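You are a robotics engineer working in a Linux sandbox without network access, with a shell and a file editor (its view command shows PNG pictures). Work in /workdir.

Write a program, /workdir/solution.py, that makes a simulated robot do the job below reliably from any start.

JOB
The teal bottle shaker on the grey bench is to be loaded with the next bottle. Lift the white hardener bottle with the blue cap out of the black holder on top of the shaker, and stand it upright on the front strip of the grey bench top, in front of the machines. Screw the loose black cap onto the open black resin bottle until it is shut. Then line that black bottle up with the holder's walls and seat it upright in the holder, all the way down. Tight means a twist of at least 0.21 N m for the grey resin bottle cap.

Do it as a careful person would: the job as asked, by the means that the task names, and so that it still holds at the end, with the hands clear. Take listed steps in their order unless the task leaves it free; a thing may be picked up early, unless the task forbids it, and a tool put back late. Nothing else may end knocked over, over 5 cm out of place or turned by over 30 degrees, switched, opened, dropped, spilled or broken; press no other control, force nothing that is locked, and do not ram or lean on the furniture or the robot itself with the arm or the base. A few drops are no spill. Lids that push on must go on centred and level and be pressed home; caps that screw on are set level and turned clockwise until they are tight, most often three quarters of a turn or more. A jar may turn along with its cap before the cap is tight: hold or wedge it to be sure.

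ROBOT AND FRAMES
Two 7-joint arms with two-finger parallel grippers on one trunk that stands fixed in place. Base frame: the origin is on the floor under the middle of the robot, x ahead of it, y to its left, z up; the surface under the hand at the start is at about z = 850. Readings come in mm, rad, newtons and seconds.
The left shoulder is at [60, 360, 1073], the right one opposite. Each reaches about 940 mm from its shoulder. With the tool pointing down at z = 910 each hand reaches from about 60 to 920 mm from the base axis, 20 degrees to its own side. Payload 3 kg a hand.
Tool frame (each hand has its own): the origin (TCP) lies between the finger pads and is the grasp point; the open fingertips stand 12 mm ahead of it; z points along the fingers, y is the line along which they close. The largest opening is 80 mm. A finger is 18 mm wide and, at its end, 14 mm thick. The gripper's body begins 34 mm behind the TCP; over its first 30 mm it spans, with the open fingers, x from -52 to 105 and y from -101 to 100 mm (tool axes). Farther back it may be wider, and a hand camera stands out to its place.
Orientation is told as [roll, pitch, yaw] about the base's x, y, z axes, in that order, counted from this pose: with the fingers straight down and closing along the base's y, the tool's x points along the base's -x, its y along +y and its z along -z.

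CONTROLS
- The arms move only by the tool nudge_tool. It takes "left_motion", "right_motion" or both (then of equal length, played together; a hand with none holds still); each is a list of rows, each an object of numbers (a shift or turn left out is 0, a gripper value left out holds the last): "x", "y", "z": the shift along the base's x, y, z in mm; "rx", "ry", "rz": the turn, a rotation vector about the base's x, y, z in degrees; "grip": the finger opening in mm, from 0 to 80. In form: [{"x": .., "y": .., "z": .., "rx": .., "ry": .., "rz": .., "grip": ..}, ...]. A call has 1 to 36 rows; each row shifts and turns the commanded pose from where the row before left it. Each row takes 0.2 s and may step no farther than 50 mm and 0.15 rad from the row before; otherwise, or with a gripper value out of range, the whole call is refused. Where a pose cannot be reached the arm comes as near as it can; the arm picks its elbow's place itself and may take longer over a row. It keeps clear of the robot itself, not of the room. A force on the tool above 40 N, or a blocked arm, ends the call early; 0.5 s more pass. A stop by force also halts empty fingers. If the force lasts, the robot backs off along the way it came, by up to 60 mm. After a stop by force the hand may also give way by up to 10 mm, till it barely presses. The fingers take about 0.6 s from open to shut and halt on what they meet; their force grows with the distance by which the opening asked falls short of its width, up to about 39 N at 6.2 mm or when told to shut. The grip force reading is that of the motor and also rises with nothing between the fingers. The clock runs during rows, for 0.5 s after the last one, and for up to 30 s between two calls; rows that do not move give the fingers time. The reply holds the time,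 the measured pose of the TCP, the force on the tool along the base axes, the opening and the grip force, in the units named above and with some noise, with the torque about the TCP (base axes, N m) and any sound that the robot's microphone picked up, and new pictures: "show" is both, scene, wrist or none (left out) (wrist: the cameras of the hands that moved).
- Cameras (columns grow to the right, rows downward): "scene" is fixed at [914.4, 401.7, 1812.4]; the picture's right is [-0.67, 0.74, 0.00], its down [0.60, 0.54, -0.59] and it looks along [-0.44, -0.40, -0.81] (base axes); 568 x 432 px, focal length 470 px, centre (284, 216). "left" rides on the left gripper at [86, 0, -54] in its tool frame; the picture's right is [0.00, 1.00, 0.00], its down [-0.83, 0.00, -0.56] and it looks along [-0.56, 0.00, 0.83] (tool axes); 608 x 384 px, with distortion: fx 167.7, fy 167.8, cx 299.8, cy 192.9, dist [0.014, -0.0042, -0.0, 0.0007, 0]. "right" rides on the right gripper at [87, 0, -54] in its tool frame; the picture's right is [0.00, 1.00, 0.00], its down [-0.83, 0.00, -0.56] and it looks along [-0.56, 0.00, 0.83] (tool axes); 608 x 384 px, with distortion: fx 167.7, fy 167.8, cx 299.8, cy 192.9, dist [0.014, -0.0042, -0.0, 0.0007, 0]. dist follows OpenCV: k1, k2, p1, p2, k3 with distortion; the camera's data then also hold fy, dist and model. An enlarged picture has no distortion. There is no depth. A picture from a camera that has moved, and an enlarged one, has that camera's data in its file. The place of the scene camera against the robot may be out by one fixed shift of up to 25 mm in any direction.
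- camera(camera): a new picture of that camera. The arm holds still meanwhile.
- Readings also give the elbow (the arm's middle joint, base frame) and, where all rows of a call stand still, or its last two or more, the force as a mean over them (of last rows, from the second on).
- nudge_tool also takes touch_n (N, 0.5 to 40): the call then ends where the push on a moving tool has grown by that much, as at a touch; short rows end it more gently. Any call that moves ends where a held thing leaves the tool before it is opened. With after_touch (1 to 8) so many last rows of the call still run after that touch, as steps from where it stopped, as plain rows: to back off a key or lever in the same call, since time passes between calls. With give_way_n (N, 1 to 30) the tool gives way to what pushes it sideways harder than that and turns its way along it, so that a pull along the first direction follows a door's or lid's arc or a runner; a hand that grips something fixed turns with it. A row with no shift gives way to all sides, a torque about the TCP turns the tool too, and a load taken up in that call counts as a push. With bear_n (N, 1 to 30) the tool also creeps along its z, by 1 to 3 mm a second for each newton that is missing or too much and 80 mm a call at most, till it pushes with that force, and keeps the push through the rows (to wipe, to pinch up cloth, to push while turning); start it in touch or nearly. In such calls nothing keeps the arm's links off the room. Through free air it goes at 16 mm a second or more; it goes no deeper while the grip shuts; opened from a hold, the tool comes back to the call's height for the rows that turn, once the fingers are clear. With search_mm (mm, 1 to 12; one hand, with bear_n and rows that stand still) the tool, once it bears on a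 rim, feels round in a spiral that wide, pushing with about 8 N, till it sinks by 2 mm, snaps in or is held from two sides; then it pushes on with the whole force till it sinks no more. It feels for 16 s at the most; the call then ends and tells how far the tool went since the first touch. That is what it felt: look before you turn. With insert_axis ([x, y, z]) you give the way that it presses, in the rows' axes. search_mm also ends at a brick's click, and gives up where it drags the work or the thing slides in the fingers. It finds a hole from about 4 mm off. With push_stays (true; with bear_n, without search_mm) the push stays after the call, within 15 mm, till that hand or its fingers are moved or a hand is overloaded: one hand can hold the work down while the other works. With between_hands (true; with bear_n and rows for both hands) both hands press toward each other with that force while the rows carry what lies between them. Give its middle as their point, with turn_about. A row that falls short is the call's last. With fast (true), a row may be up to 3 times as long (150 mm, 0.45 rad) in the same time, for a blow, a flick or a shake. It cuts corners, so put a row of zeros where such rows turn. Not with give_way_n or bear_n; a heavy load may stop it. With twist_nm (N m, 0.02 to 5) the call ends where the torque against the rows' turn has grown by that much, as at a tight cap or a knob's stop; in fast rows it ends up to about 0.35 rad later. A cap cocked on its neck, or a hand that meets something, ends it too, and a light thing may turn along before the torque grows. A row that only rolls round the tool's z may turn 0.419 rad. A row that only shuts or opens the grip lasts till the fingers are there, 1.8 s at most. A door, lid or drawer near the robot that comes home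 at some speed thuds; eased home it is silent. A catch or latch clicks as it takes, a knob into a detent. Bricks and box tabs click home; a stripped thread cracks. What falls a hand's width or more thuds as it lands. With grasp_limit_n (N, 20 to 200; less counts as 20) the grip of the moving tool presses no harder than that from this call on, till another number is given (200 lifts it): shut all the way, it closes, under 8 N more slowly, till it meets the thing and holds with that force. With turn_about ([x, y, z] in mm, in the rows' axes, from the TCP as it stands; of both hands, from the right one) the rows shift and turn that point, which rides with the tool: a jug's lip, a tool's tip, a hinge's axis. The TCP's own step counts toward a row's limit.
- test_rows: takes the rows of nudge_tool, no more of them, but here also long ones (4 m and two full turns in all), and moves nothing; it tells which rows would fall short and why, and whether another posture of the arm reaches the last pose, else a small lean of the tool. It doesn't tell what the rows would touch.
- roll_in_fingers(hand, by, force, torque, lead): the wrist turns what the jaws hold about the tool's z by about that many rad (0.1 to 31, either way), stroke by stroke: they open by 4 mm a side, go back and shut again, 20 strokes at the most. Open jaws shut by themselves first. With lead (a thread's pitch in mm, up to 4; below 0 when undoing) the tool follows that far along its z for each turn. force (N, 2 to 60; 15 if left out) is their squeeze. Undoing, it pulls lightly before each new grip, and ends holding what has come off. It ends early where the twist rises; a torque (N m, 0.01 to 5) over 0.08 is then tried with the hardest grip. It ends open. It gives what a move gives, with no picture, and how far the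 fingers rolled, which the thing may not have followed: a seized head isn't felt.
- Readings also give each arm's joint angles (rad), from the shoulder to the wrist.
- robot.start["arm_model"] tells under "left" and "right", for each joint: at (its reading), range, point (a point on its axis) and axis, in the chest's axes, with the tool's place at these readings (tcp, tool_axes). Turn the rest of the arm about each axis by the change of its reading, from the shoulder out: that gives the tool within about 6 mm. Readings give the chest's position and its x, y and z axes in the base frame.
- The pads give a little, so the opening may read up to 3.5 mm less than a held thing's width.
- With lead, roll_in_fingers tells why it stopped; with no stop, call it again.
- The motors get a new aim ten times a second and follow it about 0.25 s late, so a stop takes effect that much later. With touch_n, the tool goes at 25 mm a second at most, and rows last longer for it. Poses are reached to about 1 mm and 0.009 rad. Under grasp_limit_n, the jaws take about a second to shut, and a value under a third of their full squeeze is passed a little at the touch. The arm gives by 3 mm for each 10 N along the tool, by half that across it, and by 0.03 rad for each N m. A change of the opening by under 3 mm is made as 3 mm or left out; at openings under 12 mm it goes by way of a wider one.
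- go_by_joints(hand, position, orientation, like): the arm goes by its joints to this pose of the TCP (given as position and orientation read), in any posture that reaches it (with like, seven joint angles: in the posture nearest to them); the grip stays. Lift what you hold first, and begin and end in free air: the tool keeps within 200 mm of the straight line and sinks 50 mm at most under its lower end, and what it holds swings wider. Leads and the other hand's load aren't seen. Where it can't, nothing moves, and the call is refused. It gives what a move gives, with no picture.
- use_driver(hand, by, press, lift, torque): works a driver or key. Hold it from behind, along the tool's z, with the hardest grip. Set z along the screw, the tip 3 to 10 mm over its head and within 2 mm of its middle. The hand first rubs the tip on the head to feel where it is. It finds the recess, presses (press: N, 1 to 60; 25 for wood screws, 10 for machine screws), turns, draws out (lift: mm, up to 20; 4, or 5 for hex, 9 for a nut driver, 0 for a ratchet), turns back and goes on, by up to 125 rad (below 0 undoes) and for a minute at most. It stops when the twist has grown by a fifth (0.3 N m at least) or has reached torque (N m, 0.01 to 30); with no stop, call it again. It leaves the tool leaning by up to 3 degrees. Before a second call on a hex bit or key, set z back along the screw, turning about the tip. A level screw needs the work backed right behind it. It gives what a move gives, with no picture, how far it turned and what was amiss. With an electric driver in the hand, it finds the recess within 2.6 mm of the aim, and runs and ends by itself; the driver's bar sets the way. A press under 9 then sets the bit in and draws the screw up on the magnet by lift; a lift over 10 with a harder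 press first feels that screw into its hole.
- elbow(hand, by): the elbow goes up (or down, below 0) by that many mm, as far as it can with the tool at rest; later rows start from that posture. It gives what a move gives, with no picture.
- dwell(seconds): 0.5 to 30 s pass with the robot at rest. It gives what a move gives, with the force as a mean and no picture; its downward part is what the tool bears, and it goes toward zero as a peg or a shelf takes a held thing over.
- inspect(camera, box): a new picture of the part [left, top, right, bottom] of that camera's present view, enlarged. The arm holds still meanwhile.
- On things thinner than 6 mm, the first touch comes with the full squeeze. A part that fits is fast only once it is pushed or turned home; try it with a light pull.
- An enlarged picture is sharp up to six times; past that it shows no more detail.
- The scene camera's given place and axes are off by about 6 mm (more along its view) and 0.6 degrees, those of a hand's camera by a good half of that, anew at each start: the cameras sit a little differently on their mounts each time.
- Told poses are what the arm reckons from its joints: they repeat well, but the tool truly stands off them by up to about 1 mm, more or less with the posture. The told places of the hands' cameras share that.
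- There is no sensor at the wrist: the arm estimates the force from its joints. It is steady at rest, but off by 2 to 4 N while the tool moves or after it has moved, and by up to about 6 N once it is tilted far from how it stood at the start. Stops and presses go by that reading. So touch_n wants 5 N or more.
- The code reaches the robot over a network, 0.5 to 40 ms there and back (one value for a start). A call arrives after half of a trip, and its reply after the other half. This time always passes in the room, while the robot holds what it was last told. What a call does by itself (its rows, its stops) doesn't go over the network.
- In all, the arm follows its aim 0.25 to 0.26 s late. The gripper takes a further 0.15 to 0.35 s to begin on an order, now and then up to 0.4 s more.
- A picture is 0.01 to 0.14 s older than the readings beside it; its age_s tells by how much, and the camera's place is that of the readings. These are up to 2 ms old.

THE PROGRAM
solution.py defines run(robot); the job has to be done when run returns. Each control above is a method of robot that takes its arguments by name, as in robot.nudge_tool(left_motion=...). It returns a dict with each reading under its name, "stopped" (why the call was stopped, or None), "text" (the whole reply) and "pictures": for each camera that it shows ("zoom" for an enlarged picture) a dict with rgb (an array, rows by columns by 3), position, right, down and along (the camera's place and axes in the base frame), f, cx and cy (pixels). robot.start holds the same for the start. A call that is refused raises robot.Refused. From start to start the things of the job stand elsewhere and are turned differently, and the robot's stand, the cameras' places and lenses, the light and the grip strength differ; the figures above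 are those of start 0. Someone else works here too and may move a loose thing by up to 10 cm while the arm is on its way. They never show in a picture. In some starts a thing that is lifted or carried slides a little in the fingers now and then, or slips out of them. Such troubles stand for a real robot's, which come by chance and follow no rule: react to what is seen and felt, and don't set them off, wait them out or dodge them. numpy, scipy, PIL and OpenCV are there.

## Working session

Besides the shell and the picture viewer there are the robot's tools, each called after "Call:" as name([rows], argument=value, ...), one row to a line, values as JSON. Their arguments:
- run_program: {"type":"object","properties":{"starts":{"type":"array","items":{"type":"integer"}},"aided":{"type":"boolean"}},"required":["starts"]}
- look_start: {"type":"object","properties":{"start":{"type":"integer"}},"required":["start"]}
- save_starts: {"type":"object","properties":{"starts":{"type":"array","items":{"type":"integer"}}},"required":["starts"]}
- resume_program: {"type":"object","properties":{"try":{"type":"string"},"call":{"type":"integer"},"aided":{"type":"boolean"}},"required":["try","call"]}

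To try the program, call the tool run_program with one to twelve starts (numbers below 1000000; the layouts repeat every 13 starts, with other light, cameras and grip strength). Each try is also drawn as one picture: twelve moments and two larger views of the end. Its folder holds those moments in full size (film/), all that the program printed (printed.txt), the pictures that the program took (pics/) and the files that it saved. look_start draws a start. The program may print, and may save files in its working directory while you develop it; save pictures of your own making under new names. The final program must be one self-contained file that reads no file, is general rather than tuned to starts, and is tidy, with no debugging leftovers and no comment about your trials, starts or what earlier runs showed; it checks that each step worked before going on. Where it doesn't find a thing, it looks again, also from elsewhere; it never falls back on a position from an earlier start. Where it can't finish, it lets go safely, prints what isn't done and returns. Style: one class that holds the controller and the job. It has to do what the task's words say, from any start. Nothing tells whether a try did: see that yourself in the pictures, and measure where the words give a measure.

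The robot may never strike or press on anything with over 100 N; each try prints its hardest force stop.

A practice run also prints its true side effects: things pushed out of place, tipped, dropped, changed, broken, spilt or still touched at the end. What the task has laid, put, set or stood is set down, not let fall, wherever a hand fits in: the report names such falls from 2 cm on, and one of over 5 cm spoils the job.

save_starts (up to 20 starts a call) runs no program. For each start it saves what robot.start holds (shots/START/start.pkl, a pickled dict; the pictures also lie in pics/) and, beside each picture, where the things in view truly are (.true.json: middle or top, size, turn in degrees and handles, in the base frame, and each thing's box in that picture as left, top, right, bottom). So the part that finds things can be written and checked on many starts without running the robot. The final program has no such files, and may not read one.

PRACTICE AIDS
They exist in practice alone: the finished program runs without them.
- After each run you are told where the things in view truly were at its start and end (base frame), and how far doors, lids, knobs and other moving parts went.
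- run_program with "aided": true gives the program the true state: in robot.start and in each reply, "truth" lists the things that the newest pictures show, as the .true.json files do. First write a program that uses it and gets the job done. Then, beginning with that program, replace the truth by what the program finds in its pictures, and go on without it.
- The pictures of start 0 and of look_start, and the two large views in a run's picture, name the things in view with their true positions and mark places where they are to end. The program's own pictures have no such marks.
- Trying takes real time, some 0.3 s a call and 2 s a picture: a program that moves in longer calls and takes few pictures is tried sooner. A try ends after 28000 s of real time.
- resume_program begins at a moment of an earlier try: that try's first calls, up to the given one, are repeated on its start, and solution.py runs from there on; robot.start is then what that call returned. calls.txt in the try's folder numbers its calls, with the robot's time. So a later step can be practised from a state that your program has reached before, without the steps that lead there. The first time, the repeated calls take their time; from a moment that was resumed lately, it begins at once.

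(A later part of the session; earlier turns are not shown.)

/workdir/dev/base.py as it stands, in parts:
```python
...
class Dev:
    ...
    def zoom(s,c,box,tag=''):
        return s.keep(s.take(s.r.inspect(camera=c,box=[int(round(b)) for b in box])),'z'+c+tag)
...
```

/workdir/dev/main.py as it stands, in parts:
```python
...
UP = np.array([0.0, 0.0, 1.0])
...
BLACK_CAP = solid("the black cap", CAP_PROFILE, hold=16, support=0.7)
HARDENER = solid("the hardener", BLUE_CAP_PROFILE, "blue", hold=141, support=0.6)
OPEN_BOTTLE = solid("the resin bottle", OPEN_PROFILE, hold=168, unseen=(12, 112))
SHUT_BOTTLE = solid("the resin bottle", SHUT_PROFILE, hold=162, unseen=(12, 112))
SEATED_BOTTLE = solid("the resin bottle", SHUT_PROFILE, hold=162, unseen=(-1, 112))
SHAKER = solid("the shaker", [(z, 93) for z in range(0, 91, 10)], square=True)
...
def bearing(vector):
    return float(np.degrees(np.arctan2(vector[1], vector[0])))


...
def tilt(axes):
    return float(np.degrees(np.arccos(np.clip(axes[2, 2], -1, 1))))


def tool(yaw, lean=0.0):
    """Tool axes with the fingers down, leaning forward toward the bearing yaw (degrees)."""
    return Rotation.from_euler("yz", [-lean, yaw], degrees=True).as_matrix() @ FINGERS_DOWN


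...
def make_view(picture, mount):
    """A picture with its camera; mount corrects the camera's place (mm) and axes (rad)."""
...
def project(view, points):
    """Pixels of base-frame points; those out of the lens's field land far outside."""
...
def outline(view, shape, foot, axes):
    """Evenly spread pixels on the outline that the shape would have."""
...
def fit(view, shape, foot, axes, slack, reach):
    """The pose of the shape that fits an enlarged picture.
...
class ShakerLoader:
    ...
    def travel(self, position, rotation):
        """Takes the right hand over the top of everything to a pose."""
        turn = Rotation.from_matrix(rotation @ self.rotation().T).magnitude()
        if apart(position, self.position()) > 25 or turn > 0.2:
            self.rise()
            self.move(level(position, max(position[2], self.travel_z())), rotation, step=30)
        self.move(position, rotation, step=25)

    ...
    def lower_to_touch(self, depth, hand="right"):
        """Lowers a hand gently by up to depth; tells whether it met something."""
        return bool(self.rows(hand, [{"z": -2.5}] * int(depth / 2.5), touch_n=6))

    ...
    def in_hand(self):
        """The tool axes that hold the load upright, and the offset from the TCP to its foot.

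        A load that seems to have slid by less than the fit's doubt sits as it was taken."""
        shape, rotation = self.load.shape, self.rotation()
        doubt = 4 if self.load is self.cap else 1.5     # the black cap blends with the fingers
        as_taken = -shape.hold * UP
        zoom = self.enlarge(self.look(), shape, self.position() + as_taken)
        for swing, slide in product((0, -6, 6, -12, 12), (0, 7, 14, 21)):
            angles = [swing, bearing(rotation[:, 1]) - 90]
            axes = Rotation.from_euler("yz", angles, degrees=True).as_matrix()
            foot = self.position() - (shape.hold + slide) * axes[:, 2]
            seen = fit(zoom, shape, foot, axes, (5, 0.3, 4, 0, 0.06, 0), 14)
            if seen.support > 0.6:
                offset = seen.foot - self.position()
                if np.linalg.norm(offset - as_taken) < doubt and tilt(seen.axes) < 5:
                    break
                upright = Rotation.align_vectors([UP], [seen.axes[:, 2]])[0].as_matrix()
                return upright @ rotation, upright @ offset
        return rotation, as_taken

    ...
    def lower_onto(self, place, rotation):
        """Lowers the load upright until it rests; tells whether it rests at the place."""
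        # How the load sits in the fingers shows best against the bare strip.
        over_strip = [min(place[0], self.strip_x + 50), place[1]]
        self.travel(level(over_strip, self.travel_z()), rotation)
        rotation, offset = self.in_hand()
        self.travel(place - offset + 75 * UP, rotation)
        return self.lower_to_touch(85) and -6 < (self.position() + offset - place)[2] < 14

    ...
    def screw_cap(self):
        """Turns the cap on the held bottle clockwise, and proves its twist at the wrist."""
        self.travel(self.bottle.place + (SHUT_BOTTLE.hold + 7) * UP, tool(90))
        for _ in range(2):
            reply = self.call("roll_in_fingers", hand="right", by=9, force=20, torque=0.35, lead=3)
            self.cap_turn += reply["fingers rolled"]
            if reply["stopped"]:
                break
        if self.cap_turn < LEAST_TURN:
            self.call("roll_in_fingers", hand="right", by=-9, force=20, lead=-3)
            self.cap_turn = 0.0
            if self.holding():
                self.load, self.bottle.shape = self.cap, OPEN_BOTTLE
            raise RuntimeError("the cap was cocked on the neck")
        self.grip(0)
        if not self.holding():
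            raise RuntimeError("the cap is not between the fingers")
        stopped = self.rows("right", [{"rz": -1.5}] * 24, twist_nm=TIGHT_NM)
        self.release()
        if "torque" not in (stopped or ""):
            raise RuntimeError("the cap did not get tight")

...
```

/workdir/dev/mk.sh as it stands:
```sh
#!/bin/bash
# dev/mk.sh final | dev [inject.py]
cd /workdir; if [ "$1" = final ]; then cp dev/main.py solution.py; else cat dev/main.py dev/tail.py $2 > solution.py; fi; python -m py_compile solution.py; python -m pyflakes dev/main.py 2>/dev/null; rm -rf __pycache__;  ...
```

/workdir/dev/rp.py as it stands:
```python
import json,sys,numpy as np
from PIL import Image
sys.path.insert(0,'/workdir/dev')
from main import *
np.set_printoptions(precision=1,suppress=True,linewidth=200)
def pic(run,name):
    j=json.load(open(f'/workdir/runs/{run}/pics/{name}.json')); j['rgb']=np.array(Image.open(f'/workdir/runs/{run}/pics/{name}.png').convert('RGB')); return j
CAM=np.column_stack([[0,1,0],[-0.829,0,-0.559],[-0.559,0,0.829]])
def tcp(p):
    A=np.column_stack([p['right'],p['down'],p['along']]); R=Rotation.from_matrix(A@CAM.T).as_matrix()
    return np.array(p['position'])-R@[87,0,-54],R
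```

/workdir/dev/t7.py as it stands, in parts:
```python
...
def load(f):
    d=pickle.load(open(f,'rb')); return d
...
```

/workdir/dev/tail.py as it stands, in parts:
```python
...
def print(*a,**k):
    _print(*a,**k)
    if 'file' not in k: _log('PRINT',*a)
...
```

```bash
cd /workdir && cat > /tmp/t.py <<'E'
import sys,time,glob,pickle; sys.path.insert(0,'/workdir/dev')
from rp import *
from multiprocessing import Pool
cases=[]
for w,z in (('170_right','171_zoom'),('179_right','180_zoom')):
    P,R=tcp(pic('023_start411',w)); cases.append(('411 '+z,pic('023_start411',z),np.zeros(6),P,R,SHUT_BOTTLE))
seen=set()
for f in sorted(glob.glob('runs/02[0-2]*/f*.pkl')+glob.glob('runs/017*/f*.pkl')):
    d=pickle.load(open(f,'rb'))
    if not d['where'].endswith('in_hand'): continue
    key=(f.split('/')[1],tuple(d['tcp']))
    if key in seen: continue
    seen.add(key)
    sh={'the black cap':BLACK_CAP,'the hardener':HARDENER,'the resin bottle':SHUT_BOTTLE}[d['shape']['name']]
    cases.append((f,d['pic'],d['mount'],d['tcp'],tcp(d['pic'])[1],sh))
def one(c):
    name,p,m,P,R,shape=c; zoom=make_view(p,m); out=[]
    for slides,sl in (((0,7,14,21),4),(range(0,31,6),8)):
        res=None
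        for n,(swing, slide) in enumerate(product((0, -6, 6,-12,12), slides)):
            axes = Rotation.from_euler("yz", [swing, bearing(R[:, 1]) - 90], degrees=True).as_matrix()
            foot = P - (shape.hold + slide) * axes[:, 2]
            s = fit(zoom, shape, foot, axes, (5, 0.3, sl, 0, 0.06, 0), 14)
            if s.support>0.6: res=(n,round(s.support,2),s.foot-P+shape.hold*UP,round(tilt(s.axes),1)); break
        out.append(res)
    return name,shape.name,out
with Pool(4) as pool:
    n=0
    for name,sh,(a,b) in pool.imap(one,cases):
        n+=1
        if a is None or b is None or a[0] or b[0] or np.abs(a[2]-b[2]).max()>0.7 or np.linalg.norm(b[2])>3: print(name,sh,a,b,flush=True)
print(n)
E
nproc; OMP_NUM_THREADS=1 timeout 560 python /tmp/t.py
```

```text
2
411 171_zoom the resin bottle None None
411 180_zoom the resin bottle (3, np.float64(0.91), array([  2.4,   0.9, -26. ]), 0.5) (3, np.float64(0.92), array([  2.4,   0.9, -26. ]), 0.5)
runs/017_start300/f014.pkl the hardener (0, np.float64(0.9), array([-4. , -4.4, -0.4]), 1.6) (0, np.float64(0.88), array([-4.2, -4.6, -0.4]), 1.7)
runs/017_start301/f022.pkl the black cap (0, np.float64(0.88), array([ 0.3, -3.7,  1.6]), 1.9) (0, np.float64(0.88), array([ 0.3, -3.8,  1.6]), 1.9)
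runs/017_start304/f014.pkl the hardener (0, np.float64(0.86), array([-2.9, -3.3, -0. ]), 1.6) (0, np.float64(0.87), array([-2.1, -2.3,  0.2]), 1.2)
runs/017_start304/f020.pkl the black cap (8, np.float64(0.75), array([-0.4, -2.8,  2.8]), 3.7) (1, np.float64(0.6), array([-0. , -0.7,  1.5]), 1.2)
runs/017_start308/f022.pkl the black cap (0, np.float64(0.73), array([-0.1, -3.1,  1.9]), 3.1) (0, np.float64(0.73), array([-0.1, -3.2,  1.9]), 3.1)
runs/017_start309/f014.pkl the hardener (0, np.float64(0.95), array([-2.8, -3.1,  0.7]), 0.5) (0, np.float64(0.94), array([-3. , -3.3,  0.6]), 0.6)
runs/017_start310/f014.pkl the hardener (0, np.float64(0.78), array([-2.2, -2.3, -0.3]), 0.5) (0, np.float64(0.78), array([-2.2, -2.3, -0.3]), 0.5)
runs/017_start311/f014.pkl the hardener (0, np.float64(0.93), array([-2.8, -4. ,  0.4]), 1.4) (0, np.float64(0.91), array([-2.5, -3.6,  0.5]), 1.3)
runs/017_start311/f022.pkl the black cap (0, np.float64(0.7), array([ 0.1, -0. ,  0.5]), 1.3) (0, np.float64(0.73), array([-0. , -0.7,  1. ]), 2.2)
runs/020_start329/f014.pkl the hardener (0, np.float64(0.86), array([ 0.2, -0.3,  0.8]), 0.7) (0, np.float64(0.88), array([-0.7, -1.5,  0.6]), 0.2)
runs/020_start333/f033.pkl the resin bottle (3, np.float64(0.92), array([  2.9,   0.7, -21.5]), 0.5) (3, np.float64(0.94), array([  2.9,   0.7, -21.5]), 0.5)
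runs/020_start333/f043.pkl the resin bottle (3, np.float64(0.92), array([  3.6,   1.1, -21.4]), 0.3) (3, np.float64(0.87), array([  3.6,   1.1, -21.5]), 0.4)
runs/020_start333/f053.pkl the resin bottle (3, np.float64(0.83), array([  4. ,   1.7, -21.3]), 0.0) (3, np.float64(0.85), array([  4.1,   1.8, -21.3]), 0.4)
runs/020_start336/f014.pkl the hardener (0, np.float64(0.83), array([-0.9, -1.1,  0. ]), 0.2) (0, np.float64(0.84), array([0.3, 0.2, 0.2]), 0.4)
runs/021_start329/f014.pkl the hardener (0, np.float64(0.68), array([-2.3, -2.8,  0.4]), 0.4) (0, np.float64(0.65), array([-3. , -3.8,  0.2]), 0.0)
runs/021_start338/f022.pkl the black cap (8, np.float64(0.64), array([-0. , -1.5,  1.6]), 6.6) (14, np.float64(0.63), array([-0.1, -1.5,  1.6]), 6.4)
runs/021_start340/f022.pkl the black cap (8, np.float64(0.61), array([ 0.1, -3.2,  2.4]), 6.5) (12, np.float64(0.61), array([ 0.1, -3.3,  2.5]), 6.6)
runs/021_start345/f014.pkl the hardener (0, np.float64(0.91), array([-0.9, -0.8, -0.1]), 0.8) (0, np.float64(0.9), array([-2.9, -3.5, -0.6]), 1.8)
runs/021_start345/f022.pkl the black cap (0, np.float64(0.61), array([-0.1, -1.1, -4.5]), 1.7) (0, np.float64(0.61), array([-0.1, -1. , -4.6]), 1.7)
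runs/022_start330/f014.pkl the hardener (0, np.float64(0.74), array([-3.4, -3.9, -0.2]), 0.1) (0, np.float64(0.74), array([-3.4, -3.9, -0.2]), 0.1)
runs/022_start339/f014.pkl the hardener (0, np.float64(0.86), array([-2.4, -2. , -0.6]), 0.4) (0, np.float64(0.88), array([-2.6, -2.2, -0.7]), 0.5)
runs/022_start345/f014.pkl the hardener (0, np.float64(0.73), array([1.6, 2.4, 0.3]), 1.3) (0, np.float64(0.79), array([-0.5, -0.3, -0.1]), 0.0)
87
```

```bash
cd /workdir && python - <<'E'
import sys,time; sys.path.insert(0,'/workdir/dev')
from rp import *
out=[]
for w,z in (('170_right','171_zoom'),('179_right','180_zoom')):
    P,R=tcp(pic('023_start411',w)); zoom=make_view(pic('023_start411',z),np.zeros(6)); shape=SHUT_BOTTLE
    best=None
    for sl in ((5,0.3,8,0,0.06,0),(5,1,8,0.02,0.06,0)):
      for slide in (18,24,30):
        axes = Rotation.from_euler("yz", [0, bearing(R[:, 1]) - 90], degrees=True).as_matrix()
        foot = P - (shape.hold + slide) * axes[:, 2]
        s = fit(zoom, shape, foot, axes, sl, 14)
        print(sl,slide,'sup %.2f'%s.support,s.foot-P,'tilt %.1f'%tilt(s.axes))
        if sl[1]==0.3 and slide==24: best=s
    im=cv2.resize(zoom.rgb,None,fx=2,fy=2); im=np.clip(im*1.5,0,255).astype(np.uint8)
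    for p in outline(zoom,shape,best.foot,best.axes): cv2.circle(im,tuple((p*2+.5).astype(int)),1,(0,255,0),-1)
    for p in best.edges.pixels: cv2.circle(im,tuple((p*2+.5).astype(int)),1,(255,0,0),-1)
    out.append(im[:800,400:850])
Image.fromarray(np.hstack(out)).save('/tmp/o.png')
E
```

```text
(5, 0.3, 8, 0, 0.06, 0) 18 sup 0.35 [   2.5    1.1 -185.1] tilt 0.3
(5, 0.3, 8, 0, 0.06, 0) 24 sup 0.36 [   4.     1.5 -187.6] tilt 0.3
(5, 0.3, 8, 0, 0.06, 0) 30 sup 0.36 [   3.9    1.5 -187.5] tilt 0.2
(5, 1, 8, 0.02, 0.06, 0) 18 sup 0.92 [   2.3    6.1 -187.6] tilt 1.7
(5, 1, 8, 0.02, 0.06, 0) 24 sup 0.92 [   2.3    6.1 -187.6] tilt 1.7
(5, 1, 8, 0.02, 0.06, 0) 30 sup 0.92 [   2.3    6.1 -187.6] tilt 1.7
(5, 0.3, 8, 0, 0.06, 0) 18 sup 0.92 [   2.4    0.9 -188. ] tilt 0.5
(5, 0.3, 8, 0, 0.06, 0) 24 sup 0.91 [   2.4    0.9 -188. ] tilt 0.5
(5, 0.3, 8, 0, 0.06, 0) 30 sup 0.90 [   2.4    0.9 -188. ] tilt 0.5
(5, 1, 8, 0.02, 0.06, 0) 18 sup 0.92 [   2.4    1.1 -188. ] tilt 0.5
(5, 1, 8, 0.02, 0.06, 0) 24 sup 0.91 [   2.4    1.1 -188. ] tilt 0.5
(5, 1, 8, 0.02, 0.06, 0) 30 sup 0.92 [   2.4    1.1 -188. ] tilt 0.5
```

View /tmp/o.png

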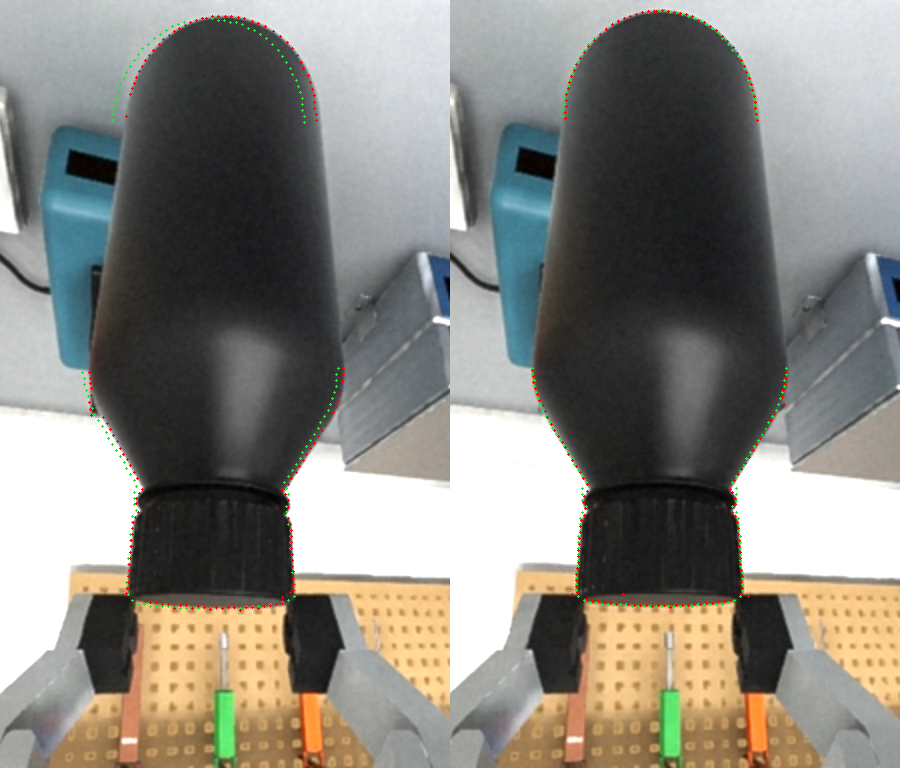

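```bash
cd /workdir && sed -i 's/for slides,sl in (((0,7,14,21),4),(range(0,31,6),8)):/for slides,sl in (((0,7,14,21),(5,.3,4,0,.06,0)),(range(0,31,6),(5,.5,5,.02,.06,0))):/; s/(5, 0.3, sl, 0, 0.06, 0)/sl/' /tmp/t.py && OMP_NUM_THREADS=1 timeout 560 python /tmp/t.py | sed 's/np.float64//g; s/array//g'; python - <<'E'
import sys,pickle; sys.path.insert(0,'/workdir/dev')
from rp import *
d=pickle.load(open('runs/017_start309/f014.pkl','rb')); v=make_view(d['pic'],d['mount'])
im=cv2.resize(v.rgb,None,fx=2,fy=2)
R=tcp(d['pic'])[1]; side=R[:,1]
for z in range(110,152,5):
    for r in (-20,20):
        p=project(v,d['foot']+d['axes'][:,2]*z+side*r)*2+.5; cv2.circle(im,tuple(p.astype(int)),2,(255,0,0),-1)
    cv2.putText(im,str(z),(int(p[0])+60,int(p[1])),0,0.45,(255,0,0),1)
Image.fromarray(im).save('/tmp/o.png')
E
```

```text
411 171_zoom the resin bottle None (3, (0.92), ([  2.3,   6.1, -25.6]), 1.7)
411 180_zoom the resin bottle (3, (0.91), ([  2.4,   0.9, -26. ]), 0.5) (3, (0.92), ([  2.4,   1.1, -26. ]), 0.5)
runs/017_start300/f014.pkl the hardener (0, (0.9), ([-4. , -4.4, -0.4]), 1.6) (0, (0.9), ([-4.1, -5.3, -0.6]), 1.7)
runs/017_start301/f014.pkl the hardener (0, (0.63), ([-0.4, -0.8,  0.5]), 0.3) (0, (0.67), ([-0.4, -1.5,  0.4]), 0.6)
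runs/017_start301/f022.pkl the black cap (0, (0.88), ([ 0.3, -3.7,  1.6]), 1.9) (0, (0.88), ([ 0.4, -3.4,  1.3]), 1.5)
runs/017_start302/f014.pkl the hardener (0, (0.88), ([-0.2,  0.1,  0.6]), 0.6) (0, (0.88), ([-1. ,  0.5,  0.6]), 0.7)
runs/017_start304/f014.pkl the hardener (0, (0.86), ([-2.9, -3.3, -0. ]), 1.6) (0, (0.87), ([-2.8, -3.3,  0. ]), 1.6)
runs/017_start304/f020.pkl the black cap (8, (0.75), ([-0.4, -2.8,  2.8]), 3.7) (1, (0.61), ([ 0. , -1. ,  1.7]), 1.5)
runs/017_start304/f036.pkl the resin bottle (0, (0.72), ([-0.4,  0.5, -0.6]), 0.0) (0, (0.78), ([-0.7,  1.4, -0.5]), 0.4)
runs/017_start305/f028.pkl the resin bottle (0, (0.64), ([-0.2,  0.2,  0.5]), 0.5) (0, (0.76), ([-0.4,  1.6,  0.4]), 0.9)
runs/017_start306/f014.pkl the hardener (0, (0.86), ([-0.2, -0.5, -0.1]), 0.3) (0, (0.83), ([ 0.5, -0.8, -0.1]), 0.4)
runs/017_start307/f031.pkl the resin bottle (0, (0.75), ([-0.3,  0.2, -0.4]), 0.4) (0, (0.82), ([-0.4,  0.9, -0.5]), 0.7)
runs/017_start308/f014.pkl the hardener (0, (0.87), ([0.5, 0.2, 0.4]), 0.5) (0, (0.88), ([ 0.2, -0.9,  0.2]), 0.3)
runs/017_start308/f022.pkl the black cap (0, (0.73), ([-0.1, -3.1,  1.9]), 3.1) (0, (0.71), ([-0.1, -3.1,  1.8]), 3.1)
runs/017_start308/f027.pkl the resin bottle (0, (0.73), ([ 1.2, -0.1,  0.2]), 0.4) (0, (0.76), ([ 1.7, -0.8, -0. ]), 1.0)
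runs/017_start309/f014.pkl the hardener (0, (0.95), ([-2.8, -3.1,  0.7]), 0.5) (0, (0.95), ([-3.4, -2.8,  0.6]), 0.6)
runs/017_start310/f014.pkl the hardener (0, (0.78), ([-2.2, -2.3, -0.3]), 0.5) (0, (0.76), ([-2.5, -2.1, -0.3]), 0.5)
runs/017_start311/f014.pkl the hardener (0, (0.93), ([-2.8, -4. ,  0.4]), 1.4) (0, (0.91), ([-2. , -4.3,  0.5]), 1.4)
runs/020_start328/f014.pkl the hardener (0, (0.9), ([-1.3, -1.7,  0.6]), 0.4) (0, (0.9), ([-0.5, -1.2,  0.7]), 0.2)
runs/020_start328/f025.pkl the black cap (0, (0.69), ([ 0.1, -1. ,  1.2]), 1.5) (0, (0.75), ([-0.2, -2.3,  2. ]), 2.9)
runs/020_start329/f014.pkl the hardener (0, (0.86), ([ 0.2, -0.3,  0.8]), 0.7) (0, (0.89), ([-0.7, -1.5,  0.6]), 0.1)
runs/020_start330/f014.pkl the hardener (0, (0.84), ([-1.3, -1.4,  0.5]), 0.1) (0, (0.75), ([-2.8, -0.3,  0.1]), 1.2)
runs/020_start331/f014.pkl the hardener (0, (0.88), ([-1. , -1.8,  0. ]), 0.1) (0, (0.88), ([-1.4, -0.5,  0.2]), 0.6)
runs/020_start333/f033.pkl the resin bottle (3, (0.92), ([  2.9,   0.7, -21.5]), 0.5) (3, (0.92), ([  3. ,   0.6, -21.5]), 0.5)
runs/020_start333/f043.pkl the resin bottle (3, (0.92), ([  3.6,   1.1, -21.4]), 0.3) (3, (0.9), ([  3.6,   1.5, -21.2]), 0.6)
runs/020_start333/f053.pkl the resin bottle (3, (0.83), ([  4. ,   1.7, -21.3]), 0.0) (3, (0.94), ([  4. ,   2.6, -21.4]), 0.9)
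runs/020_start334/f014.pkl the hardener (0, (0.88), ([-1. , -1.2, -0.4]), 0.5) (0, (0.89), ([-0.9, -0.4, -0.3]), 0.3)
runs/020_start336/f014.pkl the hardener (0, (0.83), ([-0.9, -1.1,  0. ]), 0.2) (0, (0.83), ([ 0. , -0.4,  0.2]), 0.2)
runs/020_start337/f014.pkl the hardener (0, (0.86), ([-1.6, -1.8, -0.1]), 0.8) (0, (0.84), ([-0.5, -1.9, -0. ]), 0.7)
runs/020_start337/f022.pkl the black cap (0, (0.7), ([ 0.2,  0.1, -0.2]), 1.9) (0, (0.76), ([ 0.6, -1.1,  0.6]), 3.2)
runs/020_start337/f031.pkl the resin bottle (0, (0.74), ([ 0.6,  0.7, -0.4]), 0.5) (0, (0.79), ([ 0.3,  1.6, -0.3]), 0.5)
runs/021_start329/f014.pkl the hardener (0, (0.68), ([-2.3, -2.8,  0.4]), 0.4) (0, (0.88), ([-3.6, -4.9,  1. ]), 2.0)
runs/021_start330/f014.pkl the hardener (0, (0.76), ([-1. , -1.3,  0.7]), 1.0) (0, (0.78), ([-1.8, -3.6,  0.3]), 0.6)
runs/021_start334/f030.pkl the resin bottle (0, (0.69), ([ 2.4,  0.3, -1.3]), 0.7) (0, (0.8), ([ 2.5, -0.8, -1.3]), 0.6)
runs/021_start336/f014.pkl the hardener (0, (0.85), ([-0.7, -0.3,  1. ]), 0.4) (0, (0.86), ([-1.7,  0.5,  1. ]), 0.6)
runs/021_start338/f014.pkl the hardener (0, (0.86), ([-0.7, -0.8, -0.5]), 0.0) (0, (0.87), ([-2.4, -1.1, -0.6]), 0.7)
runs/021_start338/f022.pkl the black cap (8, (0.64), ([-0. , -1.5,  1.6]), 6.6) (0, (0.61), ([ 0.6, -2.3,  1.1]), 3.0)
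runs/021_start339/f022.pkl the black cap (0, (0.63), ([-0.1, -3. ,  0.3]), 4.4) (0, (0.65), ([-0.1, -3. ,  0.3]), 4.4)
runs/021_start340/f022.pkl the black cap (8, (0.61), ([ 0.1, -3.2,  2.4]), 6.5) (12, (0.63), ([ 0.3, -3. ,  2.2]), 5.9)
runs/021_start345/f014.pkl the hardener (0, (0.91), ([-0.9, -0.8, -0.1]), 0.8) (0, (0.88), ([-1.3, -4.2, -0.6]), 1.7)
runs/021_start345/f022.pkl the black cap (0, (0.61), ([-0.1, -1.1, -4.5]), 1.7) (0, (0.61), ([-0. , -1.1, -4.6]), 1.5)
runs/022_start330/f014.pkl the hardener (0, (0.74), ([-3.4, -3.9, -0.2]), 0.1) (0, (0.8), ([-2.6, -0.9,  0.3]), 0.9)
runs/022_start338/f016.pkl the hardener (0, (0.87), ([-1.1, -1.1, -0.8]), 0.1) (0, (0.87), ([-1. , -0. , -0.7]), 0.3)
runs/022_start339/f014.pkl the hardener (0, (0.86), ([-2.4, -2. , -0.6]), 0.4) (0, (0.9), ([-2.1, -2.3, -0.6]), 0.5)
runs/022_start345/f014.pkl the hardener (0, (0.73), ([1.6, 2.4, 0.3]), 1.3) (0, (0.74), ([-0.4, -0.3, -0.1]), 0.0)
87
```

View /tmp/o.png

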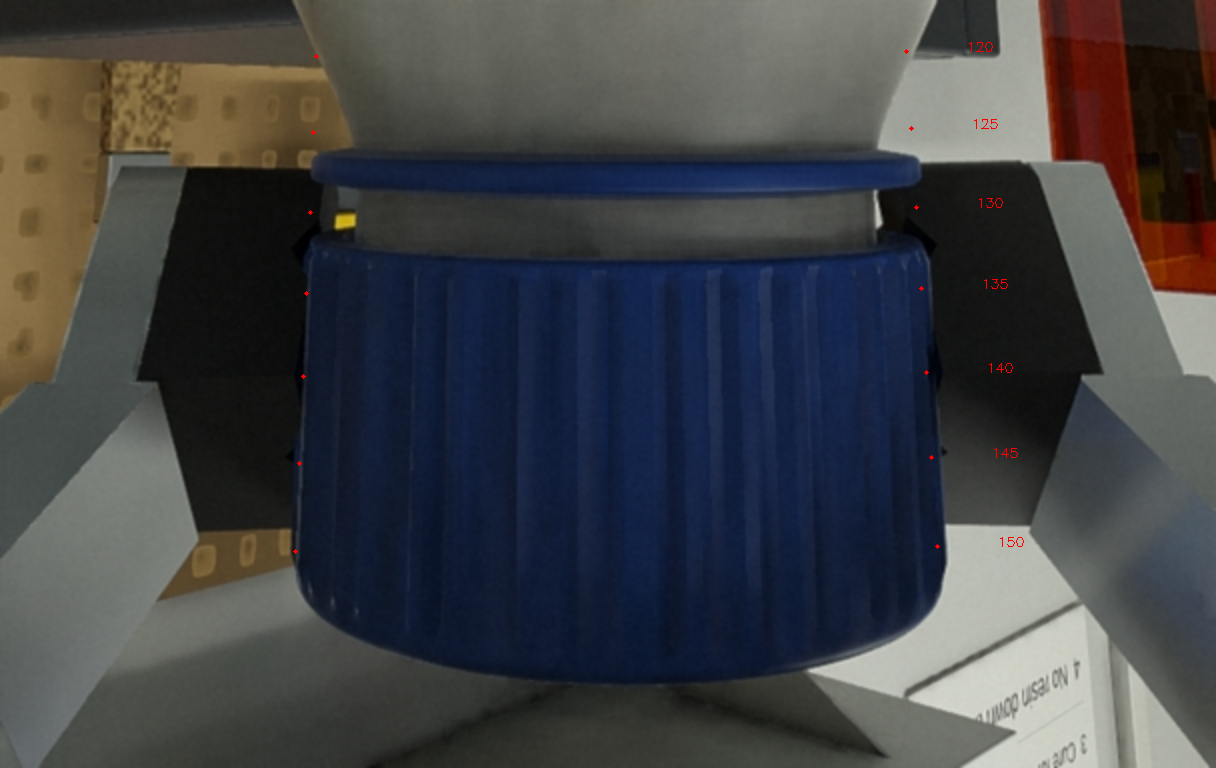

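```bash
cd /workdir && python - <<'E'
s=open('dev/main.py').read()
def rep(a,b):
    global s
    assert s.count(a)==1,(a,s.count(a)); s=s.replace(a,b)
rep('"blue", hold=141,','"blue", hold=137,')
rep('SHUT_PROFILE, hold=162, unseen=(12, 112))','SHUT_PROFILE, hold=158, unseen=(12, 112))')
rep('SHUT_PROFILE, hold=162, unseen=(-1, 112))','SHUT_PROFILE, hold=158, unseen=(-1, 112))')
rep('self.travel(self.bottle.place + (SHUT_BOTTLE.hold + 7) * UP, tool(90))','self.travel(self.bottle.place + (OPEN_BOTTLE.hold + 1) * UP, tool(90))')
rep('product((0, -6, 6, -12, 12), (0, 7, 14, 21))','product((0, -6, 6, -12, 12), range(0, 31, 6))')
rep('(5, 0.3, 4, 0, 0.06, 0), 14)','(5, 0.5, 5, 0.02, 0.06, 0), 14)')
rep('''        self.travel(place - offset + 75 * UP, rotation)
        return self.lower_to_touch(85) and''','''        self.travel(place - offset + 83 * UP, rotation)
        return self.lower_to_touch(90) and''')
open('dev/main.py','w').write(s)
E
grep -n "hold" dev/main.py | grep -v -i "holder\|holding" | cut -c1-140; dev/mk.sh dev
```

```text
5:the handling; the left one holds the resin bottle while its cap is screwed on.
44:def solid(name, profile, colour="black", hold=0.0, support=0.35, unseen=(0, 0), square=False):
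47:    hold is the height at which it is gripped, support the share of its outline that a picture
52:                           radius=r.max(), colour=colour, hold=hold,
62:BLACK_CAP = solid("the black cap", CAP_PROFILE, hold=16, support=0.7)
63:HARDENER = solid("the hardener", BLUE_CAP_PROFILE, "blue", hold=137, support=0.6)
64:OPEN_BOTTLE = solid("the resin bottle", OPEN_PROFILE, hold=168, unseen=(12, 112))
65:SHUT_BOTTLE = solid("the resin bottle", SHUT_PROFILE, hold=158, unseen=(12, 112))
66:SEATED_BOTTLE = solid("the resin bottle", SHUT_PROFILE, hold=158, unseen=(-1, 112))
302:    pivot = UP * shape.hold
324:    things holds a list of fits for each thing. Also gives the worst sighting's misfit (mm)."""
552:        """The tool axes that hold the load upright, and the offset from the TCP to its foot.
557:        as_taken = -shape.hold * UP
562:            foot = self.position() - (shape.hold + slide) * axes[:, 2]
576:        grasp = thing.shape.hold * UP
648:        """Takes both hands clear, and puts back what the right one holds."""
726:        grip = clear_grip(self.cap.place + BLACK_CAP.hold * UP, obstacles.reshape(-1, 3), blocked)
765:        opening = self.take_from_side(OPEN_BOTTLE.hold + 10)
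781:        self.travel(self.bottle.place + (OPEN_BOTTLE.hold + 1) * UP, tool(90))
804:            self.put_down(self.bottle.place + OPEN_BOTTLE.hold * UP, tool(90, self.cap_lean))
939 solution.py
```

Call:
run_program(starts=[412,413,414,415,416,417,418,419,420,421,422,423])

```text
start 412: the program ran to its end; ended at 221 s after 151 calls; force stops 0; side effects: none; picture: runs/024_start412/film.png
truly, at the start (base frame, mm): hardener bottle middle [740.0, -190.0, 1020.0], turned 90.0 degrees; resin bench front edge top [510.0, 360.0, 850.0], turned -90.0 degrees; grey resin bottle middle [514.0, -119.0, 934.0], turned 30.0 degrees; bottle shaker holder well top [740.0, -190.0, 946.0], turned -90.0 degrees; ultrasonic cleaner lid middle [754.0, 130.0, 1005.0], turned to -0.0 degrees (shut 0.0, open 95.0); curing chamber door middle [662.0, 466.0, 1044.0], turned to 0.0 degrees (shut 0.0, open 110.0); hardener bottle cap middle [740.0, -190.0, 1087.0], turned 90.0 degrees; ultrasonic cleaner power switch middle [674.0, 200.0, 902.0], turned to -7.0 degrees (shut -7.0, open 7.0); ultrasonic cleaner clean button middle [674.0, 155.0, 898.0], slid to -0.0 (shut 0.0, open 3.0); grey resin bottle cap middle [500.0, -250.0, 860.0], turned 90.0 degrees; sooty hot end middle [520.0, 150.0, 873.0], turned -90.0 degrees; bottle shaker holder middle [740.0, -190.0, 960.0], slid to -0.0 (shut -8.0, open 8.0); stirring stick middle [646.0, -460.0, 920.0], turned 90.0 degrees; bottle shaker mix button middle [645.0, -175.0, 898.0], slid to -0.0 (shut 0.0, open 3.0); sooty hot end middle [520.0, 80.0, 873.0], turned -90.0 degrees; curing chamber cure button middle [655.0, 462.0, 896.0], slid to -0.0 (shut 0.0, open 3.0)
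truly, at the end (base frame, mm): hardener bottle middle [510.0, 238.0, 924.0], turned 129.0 degrees; resin bench front edge top [510.0, 360.0, 850.0], turned -90.0 degrees; grey resin bottle middle [739.0, -191.0, 1030.0], turned -1.0 degrees; bottle shaker holder well top [740.0, -190.0, 946.0], turned -90.0 degrees; hardener bottle cap middle [510.0, 238.0, 991.0], turned 129.0 degrees; sooty hot end middle [520.0, 150.0, 873.0], turned -90.0 degrees; ultrasonic cleaner lid middle [754.0, 130.0, 1005.0], turned to -0.0 degrees (shut 0.0, open 95.0); sooty hot end middle [520.0, 80.0, 873.0], turned -90.0 degrees; ultrasonic cleaner power switch middle [674.0, 200.0, 902.0], turned to -7.0 degrees (shut -7.0, open 7.0); ultrasonic cleaner clean button middle [674.0, 155.0, 898.0], slid to -0.0 (shut 0.0, open 3.0); curing chamber door middle [662.0, 466.0, 1044.0], turned to 0.0 degrees (shut 0.0, open 110.0); washed resin rabbit middle [514.0, 510.0, 882.0], turned -90.0 degrees; washed resin castle middle [510.0, 410.0, 882.0], turned -90.0 degrees
truly, parts that move: ultrasonic cleaner lid turns from 0 (shut) to 95 (open) degrees: -0 at the start, -0 to -0 on the way, -0 at the end; curing chamber door turns from 0 (shut) to 110 (open) degrees: 0 at the start, 0 to 0 on the way, 0 at the end; ultrasonic cleaner power switch turns from -7 (shut) to 7 (open) degrees: -7 at the start, -7 to -7 on the way, -7 at the end; ultrasonic cleaner clean button slides from 0 (shut) to 3 (open) mm: -0 at the start, -0 to -0 on the way, -0 at the end; bottle shaker holder slides from -8 (shut) to 8 (open) mm: -0 at the start, -0 to -0 on the way, -0 at the end; bottle shaker mix button slides from 0 (shut) to 3 (open) mm: -0 at the start, -0 to -0 on the way, -0 at the end;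 curing chamber cure button slides from 0 (shut) to 3 (open) mm: -0 at the start, -0 to -0 on the way, -0 at the end; bottle shaker power switch turns from -7 (shut) to 7 (open) degrees: -7 at the start, -7 to -7 on the way, -7 at the end
The shaker is loaded.

start 413: the program ran to its end; ended at 222 s after 151 calls; force stops 0; side effects: none; picture: runs/024_start413/film.png
truly, at the start (base frame, mm): hardener bottle middle [840.0, -190.0, 1020.0], turned 90.0 degrees; resin bench front edge top [610.0, 360.0, 850.0], turned -90.0 degrees; grey resin bottle middle [616.0, -84.0, 934.0], turned 171.0 degrees; hardener bottle cap middle [840.0, -190.0, 1087.0], turned 90.0 degrees; grey resin bottle cap middle [600.0, -250.0, 860.0], turned 90.0 degrees; ultrasonic cleaner lid middle [854.0, 130.0, 1005.0], turned to -0.0 degrees (shut 0.0, open 95.0); sooty hot end middle [620.0, 150.0, 873.0], turned -90.0 degrees; sooty hot end middle [620.0, 80.0, 873.0], turned -90.0 degrees; stirring stick middle [746.0, -460.0, 920.0], turned 90.0 degrees; ultrasonic cleaner clean button middle [774.0, 155.0, 898.0], slid to -0.0 (shut 0.0, open 3.0); ultrasonic cleaner power switch middle [774.0, 200.0, 902.0], turned to -7.0 degrees (shut -7.0, open 7.0); mixing cup middle [620.0, -530.0, 893.0], turned -110.0 degrees; bottle shaker mix button middle [745.0, -175.0, 898.0], slid to -0.0 (shut 0.0, open 3.0); stirrer pot middle [730.0, -460.0, 890.0], turned 90.0 degrees; bottle shaker plug middle [790.0, -345.0, 882.0], turned 90.0 degrees; bottle shaker holder middle [840.0, -190.0, 960.0], slid to -0.0 (shut -8.0, open 8.0)
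truly, at the end (base frame, mm): hardener bottle middle [612.0, 236.0, 924.0], turned 124.0 degrees; resin bench front edge top [610.0, 360.0, 850.0], turned -90.0 degrees; grey resin bottle middle [841.0, -191.0, 1030.0], turned -180.0 degrees; bottle shaker holder well top [840.0, -190.0, 946.0], turned -90.0 degrees; hardener bottle cap middle [612.0, 236.0, 991.0], turned 124.0 degrees; sooty hot end middle [620.0, 150.0, 873.0], turned -90.0 degrees; sooty hot end middle [620.0, 80.0, 873.0], turned -90.0 degrees; ultrasonic cleaner lid middle [854.0, 130.0, 1005.0], turned to -0.0 degrees (shut 0.0, open 95.0); ultrasonic cleaner clean button middle [774.0, 155.0, 898.0], slid to -0.0 (shut 0.0, open 3.0); ultrasonic cleaner power switch middle [774.0, 200.0, 902.0], turned to -7.0 degrees (shut -7.0, open 7.0)
truly, parts that move: ultrasonic cleaner lid turns from 0 (shut) to 95 (open) degrees: -0 at the start, -0 to -0 on the way, -0 at the end; ultrasonic cleaner clean button slides from 0 (shut) to 3 (open) mm: -0 at the start, -0 to -0 on the way, -0 at the end; ultrasonic cleaner power switch turns from -7 (shut) to 7 (open) degrees: -7 at the start, -7 to -7 on the way, -7 at the end; bottle shaker mix button slides from 0 (shut) to 3 (open) mm: -0 at the start, -0 to -0 on the way, -0 at the end; bottle shaker holder slides from -8 (shut) to 8 (open) mm: -0 at the start, -0 to -0 on the way, -0 at the end; bottle shaker power switch turns from -7 (shut) to 7 (open) degrees: -7 at the start, -7 to -7 on the way, -7 at the end; vacuum pot power switch turns from -7 (shut) to 7 (open) degrees: -7 at the start, -7 to -7 on the way, -7 at the end; curing chamber door turns from 0 (shut) to 110 (open) degrees: 0 at the start, 0 to 0 on the way, 0 at the end
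The shaker is loaded.

start 414: the program ran to its end; ended at 228 s after 155 calls; force stops 0; side effects: none; picture: runs/024_start414/film.png
truly, at the start (base frame, mm): hardener bottle middle [835.0, -236.0, 1020.0], turned 173.0 degrees; resin bench front edge top [610.0, 310.0, 850.0], turned -90.0 degrees; grey resin bottle middle [608.0, -156.0, 934.0], turned -88.0 degrees; bottle shaker holder well top [840.0, -240.0, 946.0], turned -90.0 degrees; curing chamber door middle [762.0, 416.0, 1044.0], turned to 0.0 degrees (shut 0.0, open 110.0); ultrasonic cleaner lid middle [854.0, 80.0, 1005.0], turned to -0.0 degrees (shut 0.0, open 95.0); sooty hot end middle [620.0, 100.0, 873.0], turned -90.0 degrees; ultrasonic cleaner power switch middle [774.0, 150.0, 902.0], turned to -7.0 degrees (shut -7.0, open 7.0); ultrasonic cleaner clean button middle [774.0, 105.0, 898.0], slid to -0.0 (shut 0.0, open 3.0); sooty hot end middle [620.0, 30.0, 873.0], turned -90.0 degrees; washed resin castle middle [610.0, 360.0, 882.0], turned -90.0 degrees; curing chamber cure button middle [755.0, 412.0, 896.0], slid to -0.0 (shut 0.0, open 3.0); grey resin bottle cap middle [600.0, -300.0, 860.0], turned 90.0 degrees; hardener bottle cap middle [835.0, -236.0, 1087.0], turned 173.0 degrees; washed resin rabbit middle [614.0, 460.0, 882.0], turned -90.0 degrees; curing chamber min dial middle [750.0, 465.0, 896.0], turned to 0.0 degrees (shut 0.0, open 120.0)
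truly, at the end (base frame, mm): hardener bottle middle [610.0, 188.0, 924.0], turned -152.0 degrees; resin bench front edge top [610.0, 310.0, 850.0], turned -90.0 degrees; grey resin bottle middle [840.0, -241.0, 1030.0], turned -89.0 degrees; bottle shaker holder well top [840.0, -240.0, 946.0], turned -90.0 degrees; hardener bottle cap middle [610.0, 188.0, 991.0], turned -152.0 degrees; sooty hot end middle [620.0, 100.0, 873.0], turned -90.0 degrees; sooty hot end middle [620.0, 30.0, 873.0], turned -90.0 degrees; ultrasonic cleaner lid middle [854.0, 80.0, 1005.0], turned to -0.0 degrees (shut 0.0, open 95.0); ultrasonic cleaner power switch middle [774.0, 150.0, 902.0], turned to -7.0 degrees (shut -7.0, open 7.0); ultrasonic cleaner clean button middle [774.0, 105.0, 898.0], slid to -0.0 (shut 0.0, open 3.0); curing chamber door middle [762.0, 416.0, 1044.0], turned to 0.0 degrees (shut 0.0, open 110.0)
truly, parts that move: curing chamber door turns from 0 (shut) to 110 (open) degrees: 0 at the start, 0 to 0 on the way, 0 at the end; ultrasonic cleaner lid turns from 0 (shut) to 95 (open) degrees: -0 at the start, -0 to -0 on the way, -0 at the end; ultrasonic cleaner power switch turns from -7 (shut) to 7 (open) degrees: -7 at the start, -7 to -7 on the way, -7 at the end; ultrasonic cleaner clean button slides from 0 (shut) to 3 (open) mm: -0 at the start, -0 to -0 on the way, -0 at the end; curing chamber cure button slides from 0 (shut) to 3 (open) mm: -0 at the start, -0 to -0 on the way, -0 at the end; curing chamber min dial turns from 0 (shut) to 120 (open) degrees: 0 at the start, 0 to 0 on the way, 0 at the end; bottle shaker power switch turns from -7 (shut) to 7 (open) degrees: -7 at the start, -7 to -7 on the way, -7 at the end; bottle shaker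 mix button slides from 0 (shut) to 3 (open) mm: -0 at the start, -0 to -0 on the way, -0 at the end
The shaker is loaded.

start 415: the program ran to its end; ended at 222 s after 152 calls; force stops 0; side effects: none; picture: runs/024_start415/film.png
truly, at the start (base frame, mm): hardener bottle middle [790.0, -140.0, 1020.0], turned 90.0 degrees; resin bench front edge top [560.0, 410.0, 850.0], turned -90.0 degrees; grey resin bottle middle [562.0, -35.0, 934.0], turned 48.0 degrees; bottle shaker holder well top [790.0, -140.0, 946.0], turned -90.0 degrees; hardener bottle cap middle [790.0, -140.0, 1087.0], turned 90.0 degrees; ultrasonic cleaner lid middle [804.0, 180.0, 1005.0], turned to -0.0 degrees (shut 0.0, open 95.0); bottle shaker holder middle [790.0, -140.0, 960.0], slid to -0.0 (shut -8.0, open 8.0); curing chamber door middle [712.0, 516.0, 1044.0], turned to 0.0 degrees (shut 0.0, open 110.0); stirring stick middle [696.0, -410.0, 920.0], turned 90.0 degrees; sooty hot end middle [570.0, 200.0, 873.0], turned -90.0 degrees; bottle shaker mix button middle [695.0, -125.0, 898.0], slid to -0.0 (shut 0.0, open 3.0); ultrasonic cleaner power switch middle [723.0, 250.0, 902.0], turned to -7.0 degrees (shut -7.0, open 7.0); bottle shaker plug middle [740.0, -295.0, 882.0], turned 90.0 degrees; ultrasonic cleaner clean button middle [724.0, 205.0, 898.0], slid to -0.0 (shut 0.0, open 3.0); grey resin bottle cap middle [550.0, -200.0, 860.0], turned 90.0 degrees; bottle shaker power switch middle [695.0, -85.0, 902.0], turned to -7.0 degrees (shut -7.0, open 7.0)
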